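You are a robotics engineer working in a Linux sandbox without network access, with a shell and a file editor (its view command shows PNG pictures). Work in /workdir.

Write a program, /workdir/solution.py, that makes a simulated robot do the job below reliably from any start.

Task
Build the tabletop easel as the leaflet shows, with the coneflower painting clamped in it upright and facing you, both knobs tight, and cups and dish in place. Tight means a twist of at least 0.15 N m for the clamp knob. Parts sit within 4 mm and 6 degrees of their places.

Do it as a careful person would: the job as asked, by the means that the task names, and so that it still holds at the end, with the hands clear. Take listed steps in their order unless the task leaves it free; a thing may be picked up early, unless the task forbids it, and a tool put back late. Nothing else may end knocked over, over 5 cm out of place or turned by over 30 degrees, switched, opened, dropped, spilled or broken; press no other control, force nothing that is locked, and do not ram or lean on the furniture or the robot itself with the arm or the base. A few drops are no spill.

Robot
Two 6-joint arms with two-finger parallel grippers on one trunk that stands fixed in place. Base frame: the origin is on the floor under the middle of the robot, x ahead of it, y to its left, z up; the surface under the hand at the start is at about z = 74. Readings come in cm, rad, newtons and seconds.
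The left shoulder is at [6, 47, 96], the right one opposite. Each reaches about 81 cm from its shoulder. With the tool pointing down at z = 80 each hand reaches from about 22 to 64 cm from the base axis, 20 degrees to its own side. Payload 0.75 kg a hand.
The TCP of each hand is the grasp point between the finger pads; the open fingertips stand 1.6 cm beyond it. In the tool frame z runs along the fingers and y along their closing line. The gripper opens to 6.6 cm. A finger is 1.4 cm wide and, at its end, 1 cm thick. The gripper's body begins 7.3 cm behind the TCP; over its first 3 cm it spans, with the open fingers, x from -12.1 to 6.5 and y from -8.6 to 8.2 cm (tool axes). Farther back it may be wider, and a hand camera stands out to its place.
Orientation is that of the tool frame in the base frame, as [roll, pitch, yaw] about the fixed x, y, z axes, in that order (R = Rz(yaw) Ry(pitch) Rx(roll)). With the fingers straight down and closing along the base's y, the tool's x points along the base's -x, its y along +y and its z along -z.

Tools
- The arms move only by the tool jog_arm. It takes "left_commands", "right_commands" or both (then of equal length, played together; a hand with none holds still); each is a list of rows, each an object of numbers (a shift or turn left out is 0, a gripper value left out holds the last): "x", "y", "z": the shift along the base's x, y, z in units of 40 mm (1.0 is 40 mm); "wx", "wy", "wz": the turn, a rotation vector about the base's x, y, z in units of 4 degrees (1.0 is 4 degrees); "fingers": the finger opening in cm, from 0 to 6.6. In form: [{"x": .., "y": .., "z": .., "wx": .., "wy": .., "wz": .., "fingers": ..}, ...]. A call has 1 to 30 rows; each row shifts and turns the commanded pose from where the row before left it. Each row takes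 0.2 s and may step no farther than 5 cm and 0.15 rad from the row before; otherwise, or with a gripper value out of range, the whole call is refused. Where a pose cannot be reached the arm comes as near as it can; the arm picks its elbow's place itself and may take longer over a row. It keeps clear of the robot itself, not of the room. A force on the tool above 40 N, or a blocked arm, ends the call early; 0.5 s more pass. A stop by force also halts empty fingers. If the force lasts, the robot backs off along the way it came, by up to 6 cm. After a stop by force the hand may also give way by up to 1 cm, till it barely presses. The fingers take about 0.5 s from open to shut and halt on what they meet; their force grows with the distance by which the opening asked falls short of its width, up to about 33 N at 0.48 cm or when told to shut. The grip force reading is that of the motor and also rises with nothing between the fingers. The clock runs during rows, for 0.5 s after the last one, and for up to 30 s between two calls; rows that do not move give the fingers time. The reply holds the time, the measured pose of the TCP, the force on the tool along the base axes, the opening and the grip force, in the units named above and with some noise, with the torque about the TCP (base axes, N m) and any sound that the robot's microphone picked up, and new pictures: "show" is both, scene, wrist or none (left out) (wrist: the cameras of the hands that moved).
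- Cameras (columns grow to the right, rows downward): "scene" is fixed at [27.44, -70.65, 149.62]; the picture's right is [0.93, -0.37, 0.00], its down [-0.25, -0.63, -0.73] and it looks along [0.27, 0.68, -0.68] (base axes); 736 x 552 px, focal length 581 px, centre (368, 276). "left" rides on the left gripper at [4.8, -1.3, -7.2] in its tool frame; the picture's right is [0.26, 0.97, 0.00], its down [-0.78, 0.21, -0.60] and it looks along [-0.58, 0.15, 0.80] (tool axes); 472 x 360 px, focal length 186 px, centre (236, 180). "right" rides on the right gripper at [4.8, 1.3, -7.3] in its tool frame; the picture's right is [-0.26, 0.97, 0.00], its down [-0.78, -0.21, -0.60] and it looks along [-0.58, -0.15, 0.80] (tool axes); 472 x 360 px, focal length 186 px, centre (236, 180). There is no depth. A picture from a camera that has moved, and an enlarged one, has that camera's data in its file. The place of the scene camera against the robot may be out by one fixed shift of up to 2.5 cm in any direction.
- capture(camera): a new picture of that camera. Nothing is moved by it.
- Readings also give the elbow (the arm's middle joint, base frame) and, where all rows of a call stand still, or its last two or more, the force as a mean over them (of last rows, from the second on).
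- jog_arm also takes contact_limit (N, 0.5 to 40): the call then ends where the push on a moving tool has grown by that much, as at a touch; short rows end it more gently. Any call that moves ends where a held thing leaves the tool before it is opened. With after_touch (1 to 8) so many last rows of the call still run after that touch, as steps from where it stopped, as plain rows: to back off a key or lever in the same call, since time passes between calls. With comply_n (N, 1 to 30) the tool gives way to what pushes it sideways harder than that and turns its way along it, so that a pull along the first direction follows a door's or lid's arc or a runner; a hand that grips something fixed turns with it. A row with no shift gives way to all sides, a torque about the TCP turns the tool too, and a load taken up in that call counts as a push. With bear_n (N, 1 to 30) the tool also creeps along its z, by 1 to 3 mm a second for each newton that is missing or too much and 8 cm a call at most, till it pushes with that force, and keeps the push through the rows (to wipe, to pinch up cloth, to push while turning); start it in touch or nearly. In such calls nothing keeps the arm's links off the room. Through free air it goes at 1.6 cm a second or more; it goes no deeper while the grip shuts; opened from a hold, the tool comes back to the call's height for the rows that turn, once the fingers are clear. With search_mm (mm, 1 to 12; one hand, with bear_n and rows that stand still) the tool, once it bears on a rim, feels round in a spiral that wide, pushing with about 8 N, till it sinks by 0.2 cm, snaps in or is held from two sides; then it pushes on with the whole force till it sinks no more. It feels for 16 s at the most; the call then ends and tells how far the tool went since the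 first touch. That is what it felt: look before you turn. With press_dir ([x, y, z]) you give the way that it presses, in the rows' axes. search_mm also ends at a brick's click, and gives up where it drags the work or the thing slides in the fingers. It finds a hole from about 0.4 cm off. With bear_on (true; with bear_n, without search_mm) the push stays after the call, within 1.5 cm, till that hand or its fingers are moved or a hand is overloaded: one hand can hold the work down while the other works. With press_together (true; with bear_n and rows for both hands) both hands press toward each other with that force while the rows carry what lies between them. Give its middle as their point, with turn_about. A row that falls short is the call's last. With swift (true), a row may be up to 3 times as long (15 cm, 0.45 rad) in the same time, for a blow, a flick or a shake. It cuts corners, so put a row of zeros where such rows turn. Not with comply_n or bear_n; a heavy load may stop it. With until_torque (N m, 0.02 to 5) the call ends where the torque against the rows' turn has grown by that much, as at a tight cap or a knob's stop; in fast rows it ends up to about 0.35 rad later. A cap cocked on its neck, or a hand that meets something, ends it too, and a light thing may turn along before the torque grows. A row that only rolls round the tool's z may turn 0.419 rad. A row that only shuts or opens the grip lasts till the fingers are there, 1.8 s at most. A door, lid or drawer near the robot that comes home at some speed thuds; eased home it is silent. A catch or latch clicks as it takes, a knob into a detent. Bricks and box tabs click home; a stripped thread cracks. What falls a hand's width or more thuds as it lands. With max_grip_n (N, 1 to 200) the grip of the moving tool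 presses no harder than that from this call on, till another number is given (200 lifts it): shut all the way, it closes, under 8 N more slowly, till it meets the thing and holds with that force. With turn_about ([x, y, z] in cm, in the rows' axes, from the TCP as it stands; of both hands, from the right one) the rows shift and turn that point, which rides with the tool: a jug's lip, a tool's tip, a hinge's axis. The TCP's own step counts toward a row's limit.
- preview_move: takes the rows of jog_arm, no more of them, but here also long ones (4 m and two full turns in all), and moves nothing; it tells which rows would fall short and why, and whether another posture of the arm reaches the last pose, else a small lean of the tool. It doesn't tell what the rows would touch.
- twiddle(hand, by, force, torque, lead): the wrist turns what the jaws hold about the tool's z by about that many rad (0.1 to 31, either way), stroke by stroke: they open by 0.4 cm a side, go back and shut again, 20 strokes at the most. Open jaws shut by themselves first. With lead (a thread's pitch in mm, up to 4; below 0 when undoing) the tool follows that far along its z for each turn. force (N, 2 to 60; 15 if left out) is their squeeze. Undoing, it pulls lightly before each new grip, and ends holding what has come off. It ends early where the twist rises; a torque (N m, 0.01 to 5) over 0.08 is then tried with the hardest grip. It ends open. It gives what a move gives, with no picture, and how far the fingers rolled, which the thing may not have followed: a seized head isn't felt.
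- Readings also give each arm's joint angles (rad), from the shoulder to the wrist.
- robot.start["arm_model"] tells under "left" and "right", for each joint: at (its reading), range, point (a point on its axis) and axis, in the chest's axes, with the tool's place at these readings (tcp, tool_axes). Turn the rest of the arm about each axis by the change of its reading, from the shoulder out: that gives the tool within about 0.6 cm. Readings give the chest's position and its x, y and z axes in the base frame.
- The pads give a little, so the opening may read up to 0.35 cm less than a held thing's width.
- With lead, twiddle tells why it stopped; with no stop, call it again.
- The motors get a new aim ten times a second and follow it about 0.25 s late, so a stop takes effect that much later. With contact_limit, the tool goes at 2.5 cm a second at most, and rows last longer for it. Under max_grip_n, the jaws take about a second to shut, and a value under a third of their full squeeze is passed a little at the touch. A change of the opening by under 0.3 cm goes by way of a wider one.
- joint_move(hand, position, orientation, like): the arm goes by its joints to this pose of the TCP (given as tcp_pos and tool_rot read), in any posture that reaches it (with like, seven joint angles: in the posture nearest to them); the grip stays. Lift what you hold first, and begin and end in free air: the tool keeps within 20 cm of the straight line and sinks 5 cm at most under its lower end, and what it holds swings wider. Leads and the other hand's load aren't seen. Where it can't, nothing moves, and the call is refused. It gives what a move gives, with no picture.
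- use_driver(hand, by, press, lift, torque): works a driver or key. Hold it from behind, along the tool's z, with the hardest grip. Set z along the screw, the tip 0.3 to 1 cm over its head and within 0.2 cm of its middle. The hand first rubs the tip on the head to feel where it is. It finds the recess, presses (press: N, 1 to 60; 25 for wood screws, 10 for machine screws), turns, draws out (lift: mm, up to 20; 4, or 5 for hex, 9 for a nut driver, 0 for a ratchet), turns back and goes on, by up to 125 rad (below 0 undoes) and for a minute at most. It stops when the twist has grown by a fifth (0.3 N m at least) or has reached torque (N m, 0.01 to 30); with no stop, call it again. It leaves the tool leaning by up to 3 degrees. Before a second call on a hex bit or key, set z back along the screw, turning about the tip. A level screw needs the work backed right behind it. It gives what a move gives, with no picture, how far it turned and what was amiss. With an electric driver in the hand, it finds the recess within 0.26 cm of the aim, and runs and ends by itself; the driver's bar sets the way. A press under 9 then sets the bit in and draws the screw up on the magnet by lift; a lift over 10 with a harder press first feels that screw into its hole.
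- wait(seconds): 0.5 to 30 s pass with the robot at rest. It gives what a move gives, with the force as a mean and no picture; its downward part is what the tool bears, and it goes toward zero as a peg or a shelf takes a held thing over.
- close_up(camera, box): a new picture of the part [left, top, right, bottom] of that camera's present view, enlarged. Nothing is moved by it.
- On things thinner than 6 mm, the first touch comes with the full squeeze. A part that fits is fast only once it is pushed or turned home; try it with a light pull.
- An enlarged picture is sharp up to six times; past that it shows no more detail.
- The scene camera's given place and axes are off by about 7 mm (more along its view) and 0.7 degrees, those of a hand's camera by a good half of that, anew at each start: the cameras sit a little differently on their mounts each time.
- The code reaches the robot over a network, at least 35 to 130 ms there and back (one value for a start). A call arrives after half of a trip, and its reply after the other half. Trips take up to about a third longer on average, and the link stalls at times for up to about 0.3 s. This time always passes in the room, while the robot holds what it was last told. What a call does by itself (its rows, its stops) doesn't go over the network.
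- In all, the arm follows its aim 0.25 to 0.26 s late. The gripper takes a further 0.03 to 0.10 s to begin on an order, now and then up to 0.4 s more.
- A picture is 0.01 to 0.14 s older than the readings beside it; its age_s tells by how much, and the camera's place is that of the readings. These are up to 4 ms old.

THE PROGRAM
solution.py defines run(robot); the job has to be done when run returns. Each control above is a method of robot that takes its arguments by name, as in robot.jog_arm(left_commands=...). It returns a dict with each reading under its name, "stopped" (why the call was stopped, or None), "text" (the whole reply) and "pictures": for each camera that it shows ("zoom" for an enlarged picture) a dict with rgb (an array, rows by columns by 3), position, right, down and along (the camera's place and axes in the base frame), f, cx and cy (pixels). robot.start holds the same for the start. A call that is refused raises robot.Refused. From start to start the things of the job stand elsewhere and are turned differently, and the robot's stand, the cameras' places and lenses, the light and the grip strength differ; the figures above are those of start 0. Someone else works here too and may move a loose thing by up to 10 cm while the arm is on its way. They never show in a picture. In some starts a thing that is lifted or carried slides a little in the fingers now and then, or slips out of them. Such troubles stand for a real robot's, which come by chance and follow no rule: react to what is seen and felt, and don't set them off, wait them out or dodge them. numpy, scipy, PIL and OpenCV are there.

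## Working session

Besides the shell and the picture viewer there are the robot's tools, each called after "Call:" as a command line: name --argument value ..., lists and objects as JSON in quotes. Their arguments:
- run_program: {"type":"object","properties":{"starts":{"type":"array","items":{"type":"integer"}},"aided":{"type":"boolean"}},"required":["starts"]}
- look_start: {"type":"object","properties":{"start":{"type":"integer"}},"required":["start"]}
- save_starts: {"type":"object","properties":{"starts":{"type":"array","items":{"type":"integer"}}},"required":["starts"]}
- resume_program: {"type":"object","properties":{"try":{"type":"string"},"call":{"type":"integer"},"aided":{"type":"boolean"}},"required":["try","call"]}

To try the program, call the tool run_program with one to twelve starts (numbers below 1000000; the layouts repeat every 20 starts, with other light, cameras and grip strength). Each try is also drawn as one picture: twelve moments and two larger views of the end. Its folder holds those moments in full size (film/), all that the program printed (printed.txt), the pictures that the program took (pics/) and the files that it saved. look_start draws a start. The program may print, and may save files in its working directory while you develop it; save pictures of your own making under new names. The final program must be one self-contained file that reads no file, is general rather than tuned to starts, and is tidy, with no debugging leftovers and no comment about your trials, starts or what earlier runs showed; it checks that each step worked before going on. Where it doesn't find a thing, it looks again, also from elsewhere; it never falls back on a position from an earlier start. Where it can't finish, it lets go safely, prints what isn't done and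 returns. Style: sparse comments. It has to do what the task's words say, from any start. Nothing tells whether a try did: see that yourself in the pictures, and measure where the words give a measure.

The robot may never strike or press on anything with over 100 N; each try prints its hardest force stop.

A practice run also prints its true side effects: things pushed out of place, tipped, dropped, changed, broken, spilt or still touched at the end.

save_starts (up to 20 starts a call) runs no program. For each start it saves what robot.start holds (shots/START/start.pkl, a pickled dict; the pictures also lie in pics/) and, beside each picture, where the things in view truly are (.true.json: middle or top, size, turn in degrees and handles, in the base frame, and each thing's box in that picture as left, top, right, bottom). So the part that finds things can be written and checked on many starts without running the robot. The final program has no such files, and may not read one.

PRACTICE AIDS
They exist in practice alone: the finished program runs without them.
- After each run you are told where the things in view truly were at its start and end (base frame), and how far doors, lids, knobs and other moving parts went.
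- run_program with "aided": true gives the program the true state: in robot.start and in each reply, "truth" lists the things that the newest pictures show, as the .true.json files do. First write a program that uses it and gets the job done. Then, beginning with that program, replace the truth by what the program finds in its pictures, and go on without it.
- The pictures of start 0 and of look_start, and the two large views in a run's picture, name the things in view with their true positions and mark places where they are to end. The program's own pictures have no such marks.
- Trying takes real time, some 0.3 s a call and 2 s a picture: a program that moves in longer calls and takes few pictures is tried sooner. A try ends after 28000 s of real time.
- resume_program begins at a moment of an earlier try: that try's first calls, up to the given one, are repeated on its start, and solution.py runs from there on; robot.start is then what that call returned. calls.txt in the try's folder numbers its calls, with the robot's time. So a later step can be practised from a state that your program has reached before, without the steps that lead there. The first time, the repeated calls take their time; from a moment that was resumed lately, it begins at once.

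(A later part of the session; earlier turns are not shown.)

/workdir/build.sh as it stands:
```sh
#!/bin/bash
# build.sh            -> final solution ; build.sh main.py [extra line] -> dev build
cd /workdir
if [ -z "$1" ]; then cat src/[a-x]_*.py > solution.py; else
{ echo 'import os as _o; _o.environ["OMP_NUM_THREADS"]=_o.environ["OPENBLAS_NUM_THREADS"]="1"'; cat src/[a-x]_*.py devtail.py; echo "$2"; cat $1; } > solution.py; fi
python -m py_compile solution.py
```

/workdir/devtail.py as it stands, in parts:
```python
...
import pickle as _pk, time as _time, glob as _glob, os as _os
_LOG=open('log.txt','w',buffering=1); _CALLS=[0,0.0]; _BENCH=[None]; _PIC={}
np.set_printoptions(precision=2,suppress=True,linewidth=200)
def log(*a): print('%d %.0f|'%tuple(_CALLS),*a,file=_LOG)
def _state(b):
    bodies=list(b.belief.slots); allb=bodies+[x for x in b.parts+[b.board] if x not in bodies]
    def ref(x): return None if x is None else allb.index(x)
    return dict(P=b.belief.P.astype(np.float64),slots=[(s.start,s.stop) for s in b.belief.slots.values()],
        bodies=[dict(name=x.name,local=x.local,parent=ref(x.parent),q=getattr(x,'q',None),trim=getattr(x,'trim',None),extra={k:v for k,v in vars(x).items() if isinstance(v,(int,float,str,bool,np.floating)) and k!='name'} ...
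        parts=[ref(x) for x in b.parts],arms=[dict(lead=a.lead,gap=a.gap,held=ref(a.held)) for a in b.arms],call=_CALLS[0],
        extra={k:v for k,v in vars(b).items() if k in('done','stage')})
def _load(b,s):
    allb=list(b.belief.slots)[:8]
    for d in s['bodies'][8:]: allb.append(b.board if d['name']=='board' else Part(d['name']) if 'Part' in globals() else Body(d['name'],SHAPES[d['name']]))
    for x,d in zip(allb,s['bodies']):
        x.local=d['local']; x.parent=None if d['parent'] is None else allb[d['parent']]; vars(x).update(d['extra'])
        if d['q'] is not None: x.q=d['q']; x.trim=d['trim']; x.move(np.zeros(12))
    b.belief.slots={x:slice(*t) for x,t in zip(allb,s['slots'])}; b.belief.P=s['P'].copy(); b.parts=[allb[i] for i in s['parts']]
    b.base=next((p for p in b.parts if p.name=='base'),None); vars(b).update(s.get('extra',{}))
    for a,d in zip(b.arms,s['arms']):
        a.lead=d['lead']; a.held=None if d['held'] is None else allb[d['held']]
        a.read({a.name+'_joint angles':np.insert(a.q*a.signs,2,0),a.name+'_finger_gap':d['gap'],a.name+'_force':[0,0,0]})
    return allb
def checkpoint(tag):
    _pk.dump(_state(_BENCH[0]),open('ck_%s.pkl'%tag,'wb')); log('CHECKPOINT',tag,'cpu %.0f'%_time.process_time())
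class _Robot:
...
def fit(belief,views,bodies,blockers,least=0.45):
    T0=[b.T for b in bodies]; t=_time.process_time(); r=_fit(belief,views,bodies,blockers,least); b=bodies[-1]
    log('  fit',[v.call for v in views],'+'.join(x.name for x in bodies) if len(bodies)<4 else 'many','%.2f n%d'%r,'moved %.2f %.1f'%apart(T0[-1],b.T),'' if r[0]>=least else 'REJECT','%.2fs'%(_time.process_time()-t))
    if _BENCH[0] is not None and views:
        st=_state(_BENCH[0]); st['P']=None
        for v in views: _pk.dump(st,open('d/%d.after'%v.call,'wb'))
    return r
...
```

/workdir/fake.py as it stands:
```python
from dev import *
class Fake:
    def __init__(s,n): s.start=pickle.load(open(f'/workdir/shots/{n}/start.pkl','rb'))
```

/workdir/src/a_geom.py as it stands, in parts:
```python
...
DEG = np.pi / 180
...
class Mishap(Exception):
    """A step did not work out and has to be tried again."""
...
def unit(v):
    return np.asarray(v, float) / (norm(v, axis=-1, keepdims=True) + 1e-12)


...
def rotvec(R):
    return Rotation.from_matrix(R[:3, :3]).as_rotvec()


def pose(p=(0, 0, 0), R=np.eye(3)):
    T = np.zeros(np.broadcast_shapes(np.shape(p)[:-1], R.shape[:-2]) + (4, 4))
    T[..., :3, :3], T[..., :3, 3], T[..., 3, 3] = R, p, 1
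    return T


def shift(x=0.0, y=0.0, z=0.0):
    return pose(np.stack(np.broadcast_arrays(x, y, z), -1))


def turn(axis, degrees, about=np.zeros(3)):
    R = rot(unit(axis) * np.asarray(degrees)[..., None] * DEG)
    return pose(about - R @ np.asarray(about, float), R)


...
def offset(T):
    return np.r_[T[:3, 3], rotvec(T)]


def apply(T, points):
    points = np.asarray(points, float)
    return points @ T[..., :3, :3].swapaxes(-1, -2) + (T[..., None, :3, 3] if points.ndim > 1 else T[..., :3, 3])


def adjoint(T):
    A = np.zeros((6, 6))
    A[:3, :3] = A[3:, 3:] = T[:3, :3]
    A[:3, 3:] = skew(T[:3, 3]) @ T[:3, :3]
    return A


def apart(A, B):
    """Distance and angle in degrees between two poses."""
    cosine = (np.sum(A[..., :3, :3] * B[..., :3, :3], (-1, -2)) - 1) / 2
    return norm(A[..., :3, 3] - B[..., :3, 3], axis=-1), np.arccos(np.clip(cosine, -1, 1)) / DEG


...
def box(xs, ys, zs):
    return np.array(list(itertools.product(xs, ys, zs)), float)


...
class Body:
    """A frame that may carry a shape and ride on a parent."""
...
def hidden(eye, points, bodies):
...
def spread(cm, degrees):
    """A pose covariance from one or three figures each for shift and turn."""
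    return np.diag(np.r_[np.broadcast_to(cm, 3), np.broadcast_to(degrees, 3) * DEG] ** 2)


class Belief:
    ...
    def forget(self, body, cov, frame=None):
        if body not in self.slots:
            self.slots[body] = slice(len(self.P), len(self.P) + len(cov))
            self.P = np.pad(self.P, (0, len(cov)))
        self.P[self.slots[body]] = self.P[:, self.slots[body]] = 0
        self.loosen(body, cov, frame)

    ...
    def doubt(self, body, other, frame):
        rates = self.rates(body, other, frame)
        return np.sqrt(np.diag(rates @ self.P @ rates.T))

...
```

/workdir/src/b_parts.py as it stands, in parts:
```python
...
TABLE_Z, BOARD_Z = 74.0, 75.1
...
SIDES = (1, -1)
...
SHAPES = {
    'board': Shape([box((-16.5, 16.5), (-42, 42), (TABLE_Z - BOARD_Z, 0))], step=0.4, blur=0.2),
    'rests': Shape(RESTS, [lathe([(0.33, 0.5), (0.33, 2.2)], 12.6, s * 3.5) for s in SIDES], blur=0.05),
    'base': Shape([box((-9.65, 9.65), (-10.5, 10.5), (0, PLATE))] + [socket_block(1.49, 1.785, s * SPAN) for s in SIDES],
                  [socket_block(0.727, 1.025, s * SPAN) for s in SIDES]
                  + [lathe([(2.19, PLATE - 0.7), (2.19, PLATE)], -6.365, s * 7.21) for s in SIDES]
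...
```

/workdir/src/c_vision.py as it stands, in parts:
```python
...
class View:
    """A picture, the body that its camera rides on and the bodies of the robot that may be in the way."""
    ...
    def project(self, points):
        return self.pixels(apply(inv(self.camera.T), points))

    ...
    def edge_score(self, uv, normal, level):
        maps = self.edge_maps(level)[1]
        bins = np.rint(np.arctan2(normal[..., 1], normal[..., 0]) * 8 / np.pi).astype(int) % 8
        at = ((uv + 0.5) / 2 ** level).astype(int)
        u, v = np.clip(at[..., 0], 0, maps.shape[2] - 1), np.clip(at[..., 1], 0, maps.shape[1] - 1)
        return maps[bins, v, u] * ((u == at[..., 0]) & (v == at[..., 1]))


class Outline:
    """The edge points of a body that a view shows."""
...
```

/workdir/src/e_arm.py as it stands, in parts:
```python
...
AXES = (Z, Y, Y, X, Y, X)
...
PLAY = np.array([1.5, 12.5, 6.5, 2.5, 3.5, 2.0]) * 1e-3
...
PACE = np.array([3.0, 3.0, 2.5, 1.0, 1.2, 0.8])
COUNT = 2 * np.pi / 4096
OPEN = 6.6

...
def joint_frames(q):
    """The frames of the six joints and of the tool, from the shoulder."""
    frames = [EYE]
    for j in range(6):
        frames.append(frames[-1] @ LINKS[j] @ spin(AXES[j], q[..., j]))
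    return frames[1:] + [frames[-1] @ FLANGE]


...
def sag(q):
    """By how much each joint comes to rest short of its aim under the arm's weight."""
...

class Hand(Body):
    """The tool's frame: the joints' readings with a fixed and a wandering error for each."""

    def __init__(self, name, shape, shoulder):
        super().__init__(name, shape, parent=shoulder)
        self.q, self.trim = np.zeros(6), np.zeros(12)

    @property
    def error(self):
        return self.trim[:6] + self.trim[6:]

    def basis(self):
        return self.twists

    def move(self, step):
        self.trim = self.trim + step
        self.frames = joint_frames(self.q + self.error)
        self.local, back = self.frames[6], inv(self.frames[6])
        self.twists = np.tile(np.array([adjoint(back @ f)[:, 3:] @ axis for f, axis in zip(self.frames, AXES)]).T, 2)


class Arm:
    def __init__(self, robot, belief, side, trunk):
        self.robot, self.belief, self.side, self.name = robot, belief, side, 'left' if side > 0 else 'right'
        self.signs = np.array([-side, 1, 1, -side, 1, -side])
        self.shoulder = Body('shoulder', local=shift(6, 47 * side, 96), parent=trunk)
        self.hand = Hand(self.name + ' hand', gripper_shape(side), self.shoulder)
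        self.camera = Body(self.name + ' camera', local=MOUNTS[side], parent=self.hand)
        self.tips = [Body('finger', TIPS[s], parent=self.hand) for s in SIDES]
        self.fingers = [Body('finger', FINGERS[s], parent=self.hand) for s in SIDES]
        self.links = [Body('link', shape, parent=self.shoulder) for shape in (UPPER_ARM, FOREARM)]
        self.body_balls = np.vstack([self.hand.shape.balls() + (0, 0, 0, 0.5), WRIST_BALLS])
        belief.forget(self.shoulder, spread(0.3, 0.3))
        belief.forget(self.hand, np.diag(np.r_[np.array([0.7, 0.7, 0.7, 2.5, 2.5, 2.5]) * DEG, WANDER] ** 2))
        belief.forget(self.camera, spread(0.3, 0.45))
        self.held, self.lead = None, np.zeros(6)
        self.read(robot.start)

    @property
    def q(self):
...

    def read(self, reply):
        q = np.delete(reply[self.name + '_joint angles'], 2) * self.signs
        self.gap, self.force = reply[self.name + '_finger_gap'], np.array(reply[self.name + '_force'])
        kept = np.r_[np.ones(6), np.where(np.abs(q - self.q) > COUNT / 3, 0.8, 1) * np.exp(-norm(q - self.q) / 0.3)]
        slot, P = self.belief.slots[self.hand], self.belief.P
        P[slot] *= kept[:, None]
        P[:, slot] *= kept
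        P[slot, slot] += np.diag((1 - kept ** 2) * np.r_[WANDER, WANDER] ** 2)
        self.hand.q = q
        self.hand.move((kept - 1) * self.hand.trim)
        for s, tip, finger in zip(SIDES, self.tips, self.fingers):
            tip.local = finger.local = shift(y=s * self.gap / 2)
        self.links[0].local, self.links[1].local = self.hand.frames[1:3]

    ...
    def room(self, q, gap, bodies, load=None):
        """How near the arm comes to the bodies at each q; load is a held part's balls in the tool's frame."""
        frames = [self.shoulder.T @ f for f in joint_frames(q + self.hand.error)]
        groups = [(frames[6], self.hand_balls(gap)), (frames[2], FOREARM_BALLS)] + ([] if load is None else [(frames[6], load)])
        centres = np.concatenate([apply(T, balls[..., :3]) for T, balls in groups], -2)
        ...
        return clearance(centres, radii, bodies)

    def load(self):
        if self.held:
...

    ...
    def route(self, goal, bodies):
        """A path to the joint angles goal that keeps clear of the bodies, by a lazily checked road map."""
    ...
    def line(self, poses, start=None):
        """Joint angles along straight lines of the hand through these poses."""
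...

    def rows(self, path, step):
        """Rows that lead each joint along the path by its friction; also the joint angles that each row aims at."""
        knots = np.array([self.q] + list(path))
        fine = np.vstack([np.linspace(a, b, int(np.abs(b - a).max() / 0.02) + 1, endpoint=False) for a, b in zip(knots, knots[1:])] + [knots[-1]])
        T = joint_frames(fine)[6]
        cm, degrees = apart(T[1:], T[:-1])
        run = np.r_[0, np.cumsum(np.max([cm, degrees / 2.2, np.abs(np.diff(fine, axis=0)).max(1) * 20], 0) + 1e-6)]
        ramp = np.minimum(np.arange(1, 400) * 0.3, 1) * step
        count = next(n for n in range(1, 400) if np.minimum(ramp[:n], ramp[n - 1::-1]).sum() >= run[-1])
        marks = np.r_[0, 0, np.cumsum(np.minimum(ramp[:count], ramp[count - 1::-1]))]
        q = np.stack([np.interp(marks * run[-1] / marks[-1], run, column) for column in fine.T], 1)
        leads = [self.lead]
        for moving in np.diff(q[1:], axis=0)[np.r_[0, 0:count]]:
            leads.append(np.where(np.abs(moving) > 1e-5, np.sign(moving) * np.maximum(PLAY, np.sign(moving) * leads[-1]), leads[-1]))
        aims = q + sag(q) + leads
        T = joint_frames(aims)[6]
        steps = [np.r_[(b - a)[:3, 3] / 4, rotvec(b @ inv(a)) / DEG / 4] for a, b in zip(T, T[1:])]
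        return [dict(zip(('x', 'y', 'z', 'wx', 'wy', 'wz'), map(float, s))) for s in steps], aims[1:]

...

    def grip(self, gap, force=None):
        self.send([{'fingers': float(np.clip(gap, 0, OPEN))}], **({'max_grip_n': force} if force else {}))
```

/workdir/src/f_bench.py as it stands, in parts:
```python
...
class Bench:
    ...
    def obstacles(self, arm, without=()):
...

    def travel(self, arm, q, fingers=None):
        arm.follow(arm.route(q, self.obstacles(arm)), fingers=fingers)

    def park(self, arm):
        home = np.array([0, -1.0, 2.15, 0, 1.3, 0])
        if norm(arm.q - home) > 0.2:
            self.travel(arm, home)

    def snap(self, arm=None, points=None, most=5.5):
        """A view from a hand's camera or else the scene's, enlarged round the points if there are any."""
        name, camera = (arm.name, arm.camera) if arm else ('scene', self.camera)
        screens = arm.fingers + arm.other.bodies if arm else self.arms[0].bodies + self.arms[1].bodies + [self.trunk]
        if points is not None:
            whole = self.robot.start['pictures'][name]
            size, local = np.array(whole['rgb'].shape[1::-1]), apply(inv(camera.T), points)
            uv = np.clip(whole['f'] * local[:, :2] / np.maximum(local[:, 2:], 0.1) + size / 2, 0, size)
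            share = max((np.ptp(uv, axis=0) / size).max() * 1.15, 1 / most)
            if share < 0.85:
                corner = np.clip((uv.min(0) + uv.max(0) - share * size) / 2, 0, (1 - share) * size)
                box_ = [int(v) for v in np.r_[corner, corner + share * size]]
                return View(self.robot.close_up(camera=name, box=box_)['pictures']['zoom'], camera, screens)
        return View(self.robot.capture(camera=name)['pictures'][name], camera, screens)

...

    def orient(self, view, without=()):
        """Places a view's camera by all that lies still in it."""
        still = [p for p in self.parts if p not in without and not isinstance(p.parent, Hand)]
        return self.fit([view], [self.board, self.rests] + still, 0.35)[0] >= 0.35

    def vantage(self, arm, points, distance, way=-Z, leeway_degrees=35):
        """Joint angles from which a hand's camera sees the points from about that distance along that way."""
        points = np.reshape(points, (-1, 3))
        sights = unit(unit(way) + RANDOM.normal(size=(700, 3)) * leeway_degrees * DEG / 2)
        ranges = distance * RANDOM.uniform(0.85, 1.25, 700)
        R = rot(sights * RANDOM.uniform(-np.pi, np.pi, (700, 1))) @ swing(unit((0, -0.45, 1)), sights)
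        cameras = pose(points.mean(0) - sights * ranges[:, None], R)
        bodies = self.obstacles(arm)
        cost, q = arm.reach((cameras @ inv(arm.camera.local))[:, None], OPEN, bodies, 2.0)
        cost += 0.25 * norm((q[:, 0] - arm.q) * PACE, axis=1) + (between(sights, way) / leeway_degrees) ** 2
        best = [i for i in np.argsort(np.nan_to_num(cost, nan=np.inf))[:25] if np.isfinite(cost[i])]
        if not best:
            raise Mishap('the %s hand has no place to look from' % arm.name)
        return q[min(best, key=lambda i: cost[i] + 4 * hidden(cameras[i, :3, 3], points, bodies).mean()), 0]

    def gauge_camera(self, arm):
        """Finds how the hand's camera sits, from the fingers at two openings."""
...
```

View /workdir/v/a.png

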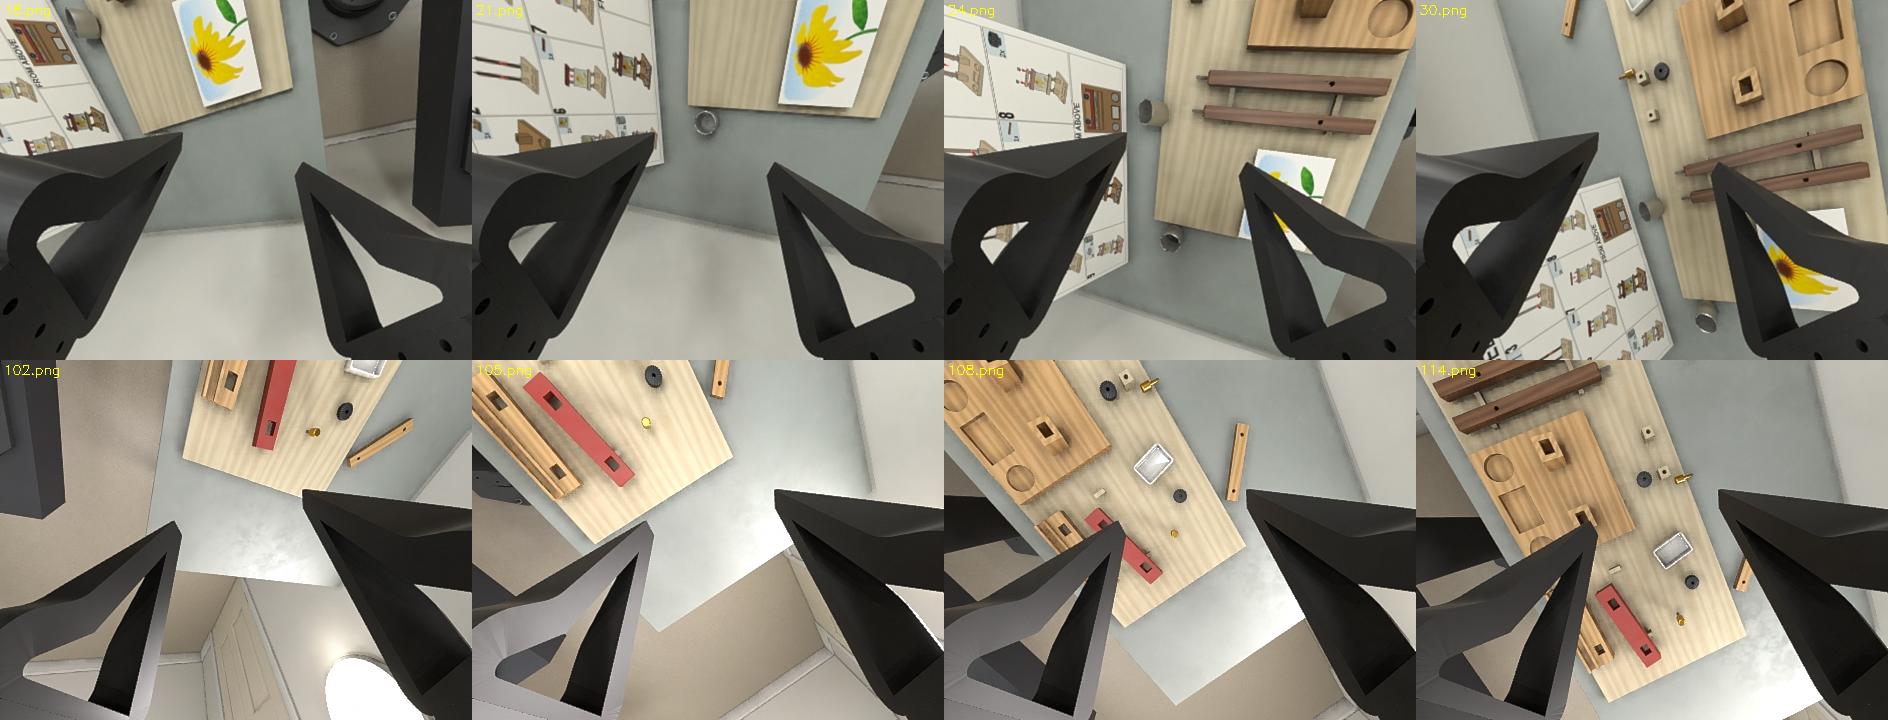

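View /workdir/v/b.png

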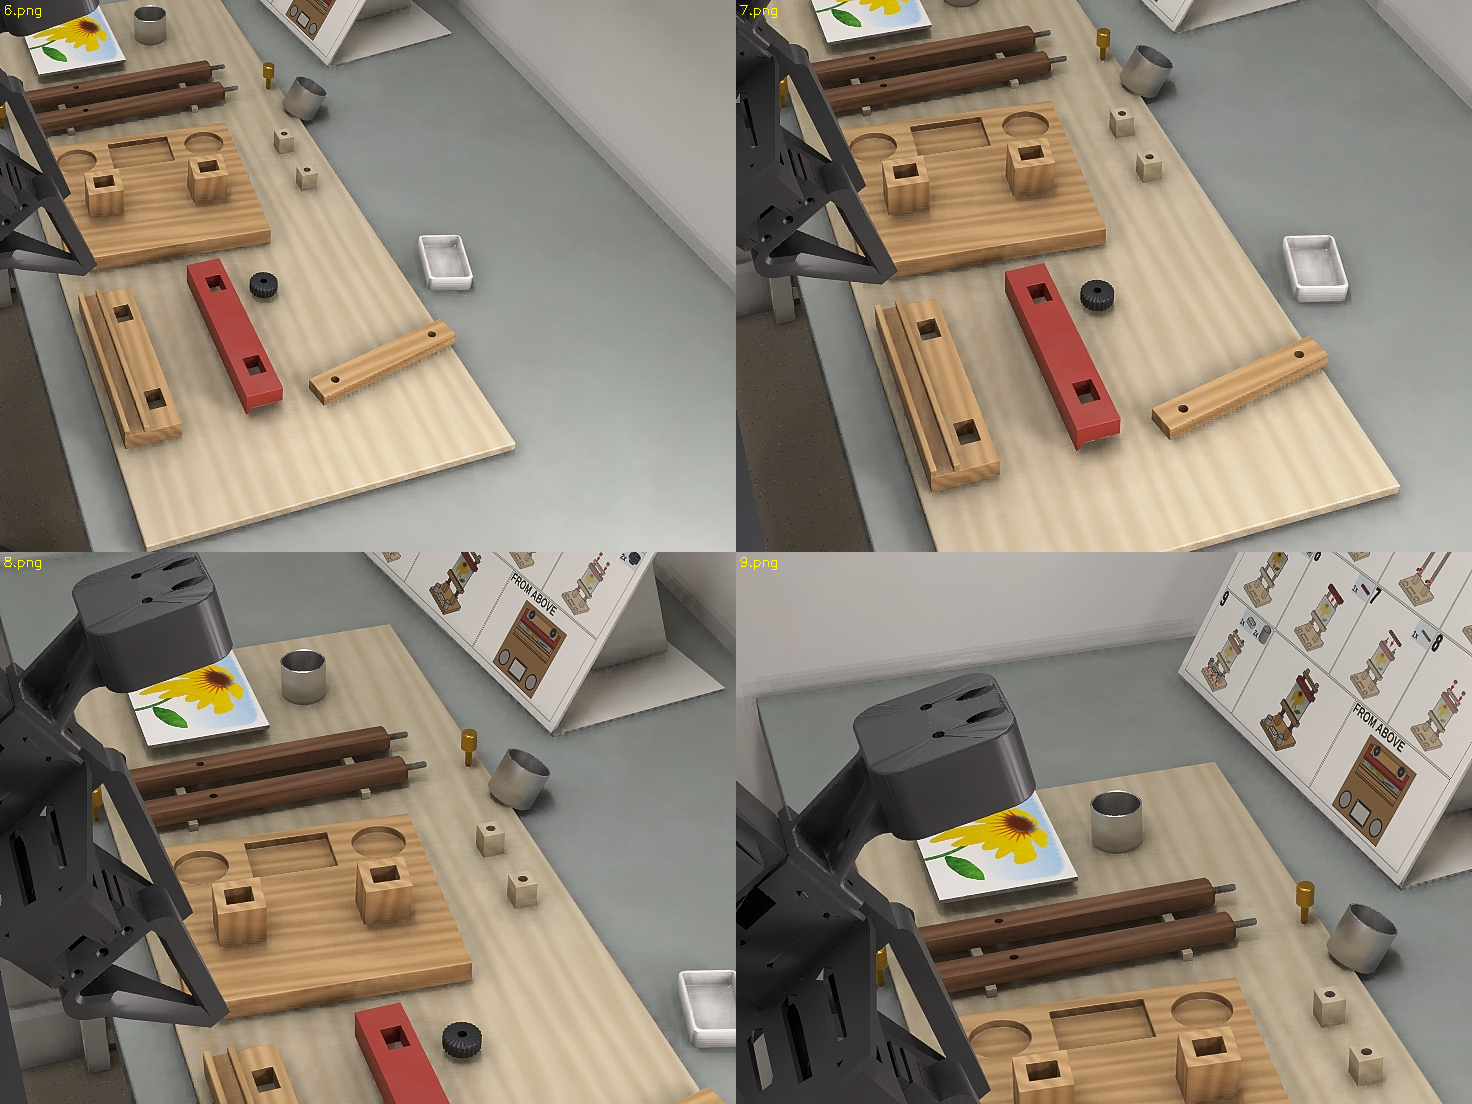

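```bash
cd /workdir; python - <<'E'
import re
s=open('src/e_arm.py').read()
s=s.replace('''class Hand(Body):''','''def joint_twists(frames):
    back = inv(frames[6])
    return np.array([adjoint(back @ f)[:, 3:] @ axis for f, axis in zip(frames, AXES)]).T


def as_rows(aims):
    T = joint_frames(np.array(aims))[6]
    steps = [np.r_[(b - a)[:3, 3] / 4, rotvec(b @ inv(a)) / DEG / 4] for a, b in zip(T, T[1:])]
    return [dict(zip(('x', 'y', 'z', 'wx', 'wy', 'wz'), map(float, step))) for step in steps]


class Hand(Body):''')
s=s.replace('''        self.local, back = self.frames[6], inv(self.frames[6])
        self.twists = np.tile(np.array([adjoint(back @ f)[:, 3:] @ axis for f, axis in zip(self.frames, AXES)]).T, 2)
''','''        self.local, self.twists = self.frames[6], np.tile(joint_twists(self.frames), 2)
''')
s=s.replace('''        self.shoulder = Body('shoulder', local=shift(6, 47 * side, 96), parent=trunk)
''','''        self.root = shift(6, 47 * side, 96)
        self.shoulder = Body('shoulder', local=self.root, parent=trunk)
''')
s=s.replace('''        self.held, self.lead = None, np.zeros(6)
        self.read(robot.start)
''','''        self.read(robot.start)
        self.held, self.aim, self.pressing = None, self.q + sag(self.q), False
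''')
a=s.index("        q = np.delete(reply"); b=s.index("        slot, P =")
s=s[:a]+'''        q = np.delete(reply[self.name + '_joint angles'], 2) * self.signs
        tool = pose(reply[self.name + '_tcp_pos'], Rotation.from_euler('xyz', reply[self.name + '_tool_rot']).as_matrix())
        frames, weight = joint_frames(q), np.array([0.07, 0.07, 0.07, 1, 1, 1])
        J = joint_twists(frames) * weight[:, None]
        q = q + np.linalg.solve(J.T @ J + np.eye(6), J.T @ (weight * offset(inv(self.root @ frames[6]) @ tool)))
        self.gap, self.force = reply[self.name + '_finger_gap'], np.array(reply[self.name + '_force'])
        kept = np.r_[np.ones(6), np.full(6, np.exp(-norm(q - self.q) / 0.15))]
'''+s[b:]
a=s.index("    def rows(self"); b=s.index("    def grip(")
s=s[:a]+'''    def aims(self, path, step):
        """Aims for the joints, row by row, that lead them along the path by their sag and friction."""
        knots = np.array([self.q] + list(path))
        fine = np.vstack([np.linspace(a, b, int(np.abs(b - a).max() / 0.02) + 1, endpoint=False)
                          for a, b in zip(knots, knots[1:])] + [knots[-1]])
        T = joint_frames(fine)[6]
        cm, degrees = apart(T[1:], T[:-1])
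        run = np.r_[0, np.cumsum(np.max([cm, degrees / 2.2, np.abs(np.diff(fine, axis=0)).max(1) * 20], 0) + 1e-6)]
        ramp = np.minimum(np.arange(1, 600) * 0.34, 1) * step
        count = next(n for n in range(1, 600) if np.minimum(ramp[:n], ramp[n - 1::-1]).sum() >= run[-1])
        marks = np.r_[0, 0, np.cumsum(np.minimum(ramp[:count], ramp[count - 1::-1]))]
        q = np.stack([np.interp(marks * run[-1] / marks[-1], run, column) for column in fine.T], 1)
        lead = self.aim - sag(self.q) - self.q
        if not self.pressing:
            excess = lead - np.clip(lead, -PLAY, PLAY)
            lead = lead - excess + np.clip(0.35 * excess, -0.002, 0.002)
        leads = [lead]
        for moving in np.diff(q[1:], axis=0)[np.r_[0, 0:count]]:
            leads.append(np.where(np.abs(moving) > 1e-5, np.sign(moving) * PLAY, np.clip(leads[-1], -PLAY, PLAY)))
        return q + sag(q) + leads

    def send(self, rows, **options):
        reply = self.robot.jog_arm(**{self.name + '_commands': rows}, **options)
        for arm in self.pair:
            arm.read(reply)
        if reply['stopped']:
            self.aim, self.pressing = self.q, False
            raise Mishap(reply['stopped'])

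    def drive(self, aims, fingers=None, pressing=False):
        """Plays the aims, of which the first is the present one. While pressing, the arm's lag is taken as real."""
        rows, self.aim, self.pressing = as_rows(aims) + [{}], aims[-1], pressing
        if fingers is not None:
            rows[0]['fingers'] = float(np.clip(fingers, 0, OPEN))
        for part in np.array_split(rows, (len(rows) + 29) // 30):
            self.send(list(part))

    def follow(self, path, step=3.2, **options):
        self.drive(self.aims(path, step), **options)

    def settle(self, T, within=0.08, point=np.zeros(3), free=np.zeros(3), tries=6):
        """Brings a point of the tool to its place for the pose T, any error along the direction free counting less."""
        for _ in range(tries):
            error = apply(self.T, point) - apply(T, point)
            if norm(error - 0.7 * free * (free @ error)) < within and apart(self.T, T)[1] < 8 * within:
                break
            q = self.line(T)[-1]
            aims = self.aims([np.where(np.abs(q - self.q) * PACE > 0.0012, q, self.q)], 1.5)
            # The controller passes over small changes of aim; a brief roll makes it take up the last one.
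            self.drive(np.vstack([aims[:-1], aims[-1] - np.copysign((0, 0, 0, 0, 0, 0.02), aims[-1] - self.q), aims[-1]]))

    def slide(self, poses, step=1.5, **options):
        self.follow(self.line(poses), step, **options)

'''+s[b:]
s=s.replace("COUNT = 2 * np.pi / 4096\n","")
open('src/e_arm.py','w').write(s)
s=open('src/f_bench.py').read()
a=s.index("    def travel("); b=s.index("    def snap(")
s=s[:a]+'''    def travel(self, arm, q, fingers=None):
        for _ in range(4):
            arm.follow(arm.route(q, self.obstacles(arm)), fingers=fingers)
            if np.abs(arm.q - q).max() < 0.08:
                return
        raise Mishap('the %s arm did not get to its place' % arm.name)

    def park(self, arm):
        """Draws the arm back to where it is least in the scene camera's way."""
        if arm.home is None:
            homes = np.array([(yaw * arm.side, *fold) for yaw in (0, 0.3, -0.5, 0.7, -1.0, 1.2)
                              for fold in ((-1.0, 2.15, 0, 1.3, 0), (-1.1, 2.5, 0, 0.5, 0), (-0.6, 0.9, 0, 0.6, 0))])
            points = apply(self.board.T, box(np.arange(-18, 25, 6), np.arange(-42, 50, 6), (2, 20)))
            covered = [hidden(self.camera.T[:3, 3], points, arm.bodies_at(q)).mean() for q in homes]
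            cost = covered + 0.002 * np.arange(len(homes)) + (arm.room(homes, OPEN, self.fixed) < 2.9)
            arm.home = homes[np.argmin(cost)]
        if norm(arm.q - arm.home) > 0.2:
            self.travel(arm, arm.home)

'''+s[b:]
s=s.replace("unit((0, -0.45, 1))","unit((0, -0.3, 1))")
s=s.replace('''    def orient(''','''    def find_board(self, view):
        outlines = [Outline(view, body, [self.board], 8) for body in (self.board, self.rests)]
        shifts = box(np.arange(-14, 14.1, 0.7), np.arange(-20, 20.1, 0.7), (0,))
        score = sum(weight * view.edge_score(view.project(apply(o.body.T, o.body.shape.P[o.index]) + shifts[:, None]),
                                             o.normal, 2).mean(1) for o, weight in zip(outlines, (1, 0.3)))
        self.board.local = pose(shifts[np.argmax(score)]) @ self.board.local
        return self.orient(view)

    def orient(''')
open('src/f_bench.py','w').write(s)
s=open('src/e_arm.py').read()
s=s.replace("self.held, self.aim, self.pressing = None, self.q","self.held, self.home, self.aim, self.pressing = None, None, self.q")
s=s.replace('''    def read(self, reply):''','''    def bodies_at(self, q, gap=OPEN):
        frames = [self.shoulder.T @ f for f in joint_frames(q + self.hand.error)]
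        poses = [frames[6]] + [frames[6] @ shift(y=s * gap / 2) for s in SIDES] + frames[1:3]
        return [Body(body.name, body.shape, T) for body, T in zip(self.bodies, poses)]

    def read(self, reply):''')
open('src/e_arm.py','w').write(s)
s=open('devtail.py').read()
s=s.replace("dict(lead=a.lead,gap","dict(aim=a.aim,home=a.home,gap").replace("a.lead=d['lead']; a.held","a.aim=d['aim']; a.home=d['home']; a.held")
s=s.replace("a.read({a.name+'_joint angles'","T=a.root@joint_frames(a.q)[6]; a.read({a.name+'_tcp_pos':T[:3,3],a.name+'_tool_rot':Rotation.from_matrix(T[:3,:3]).as_euler('xyz'),a.name+'_joint angles'")
s=s.replace("_LOG=open('log.txt','w',buffering=1)","_LOG=sys.stdout if globals().get('OFFLINE') else open('log.txt','w',buffering=1)")
s=s.replace("    if _BENCH[0] is not None and views:","    if _BENCH[0] is not None and views and not globals().get('OFFLINE'):")
open('devtail.py','w').write(s)
E
cat > exp1.py <<'E'
def run(robot):
    robot=_Robot(robot); b=Bench(robot); tr=robot.start['truth']
    for a in b.arms: b.park(a)
    v=b.snap(); b.find_board(v)
    tb=[t for t in tr if t['name']=='easel board'][0]; TB=shift(*tb['centre'][:2],BOARD_Z)@turn(Z,tb['yaw']+90); log('board',offset(inv(TB)@b.board.T))
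    t=[t for t in tr if t['name']=='easel base'][0]; b.base=Body('base',SHAPES['base'],b.board.T@inv(TB)@shift(*t['centre'][:2],BOARD_Z)@turn(Z,t['yaw']+90)); b.parts=[b.base]
    b.belief.forget(b.base,spread((.3,.3,.03),(.1,.1,1)))
    for y in (-34,-11,12,36): b.orient(b.snap(None,apply(b.board.T,box((-16,22),(y-11,y+11),(0,)))))
    for a in b.arms:
        b.gauge_camera(a)
        for x,y in ((-3,8),(12,16),(-6,28),(8,36)):
            b.travel(a,b.vantage(a,apply(b.board.T,(x,y*a.side,0)),36)); b.orient(b.snap(a))
        log('err',a.hand.error/DEG,b.belief.doubt(a.hand,None,a.T)*[1,1,1,57,57,57])
        b.park(a)
    checkpoint('end')
E
./build.sh exp1.py; python - <<'E'
from fake import *
for i in range(20):
    b=Bench(Fake(i)); v=View(b.frame,b.camera,b.arms[0].bodies+b.arms[1].bodies+[b.trunk]); ok=b.find_board(v)
    tr=json.load(open(f'shots/{i}/pics/000_scene.true.json')); tr=tr if isinstance(tr,list) else tr.get('things',tr)
    tb=[t for t in tr if t['name']=='easel board'][0]
    b.travel=lambda a,q:None
    for a in b.arms: b.park(a)
    print(i,ok,(b.board.T[:2,3]-tb['centre'][:2]).round(1),[a.home[:2] for a in b.arms])
E
```

```text
0 True [ 0.7 -0. ] [array([ 0., -1.]), array([ 0., -1.])]
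1 True [-0.4  0.7] [array([ 0., -1.]), array([ 0., -1.])]
2 True [-0.2 -1.4] [array([ 0., -1.]), array([ 1., -1.])]
3 True [-2.7  0.6] [array([ 0., -1.]), array([-0.3, -1.1])]
4 True [ 2.2 -0.1] [array([ 0., -1.]), array([ 1. , -1.1])]
5 True [3.5 1.4] [array([ 0., -1.]), array([-0.3, -1.1])]
6 True [-0.6 -1. ] [array([ 0. , -0.6]), array([ 0., -1.])]
7 True [ 2.9 -0.7] [array([ 0., -1.]), array([-0.3, -1. ])]
8 True [-0.6 -0.1] [array([ 0., -1.]), array([ 1. , -1.1])]
9 True [ 1.5 -0.3] [array([ 0., -1.]), array([-0.3, -1. ])]
10 True [0.8 1.3] [array([ 0., -1.]), array([ 0. , -0.6])]
11 True [ 0.1 -0.8] [array([ 0., -1.]), array([ 1. , -1.1])]
12 True [-0.6  1.3] [array([ 0., -1.]), array([ 0. , -0.6])]
13 True [1.4 1.4] [array([ 0., -1.]), array([ 0., -1.])]
14 True [1.5 1.3] [array([ 0., -1.]), array([-0.3, -1.1])]
15 True [-2.2 -1.4] [array([ 0., -1.]), array([ 1. , -1.1])]
16 True [-0.8 -1. ] [array([ 0., -1.]), array([-0.3, -1.1])]
17 True [-0.3 -0.5] [array([ 0., -1.]), array([ 0., -1.])]
18 True [ 0.8 -0.3] [array([ 0. , -0.6]), array([ 0., -1.])]
19 True [ 2.2 -0.3] [array([ 0., -1.]), array([-0.3, -1.1])]
```

```bash
cd /workdir; ls; ls src; wc -l src/*.py *.py; cat build.sh
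```

```text
__pycache__
build.sh
cal.pkl
dev.py
devtail.py
dims.py
exp1.py
exp2.py
exp_cal.py
fake.py
mont.py
old
pics
runs
shots
solution.py
src
start0
t1.py
t2.py
t3.py
t4.py
t5.py
t6.py
t7.py
t8.py
t9.py
v
a_geom.py
b_parts.py
c_vision.py
e_arm.py
f_bench.py
   336 src/a_geom.py
    94 src/b_parts.py
   196 src/c_vision.py
   297 src/e_arm.py
   100 src/f_bench.py
    13 dev.py
    58 devtail.py
   106 dims.py
    15 exp1.py
    10 exp2.py
    78 exp_cal.py
     3 fake.py
    15 mont.py
  1098 solution.py
    59 t1.py
    33 t2.py
    22 t3.py
    26 t4.py
    18 t5.py
    14 t6.py
    26 t7.py
    17 t8.py
    12 t9.py
  2646 total
#!/bin/bash
# build.sh            -> final solution ; build.sh main.py [extra line] -> dev build
cd /workdir
if [ -z "$1" ]; then cat src/[a-x]_*.py > solution.py; else
{ echo 'import os as _o; _o.environ["OMP_NUM_THREADS"]=_o.environ["OPENBLAS_NUM_THREADS"]="1"'; cat src/[a-x]_*.py devtail.py; echo "$2"; cat $1; } > solution.py; fi
python -m py_compile solution.py
```

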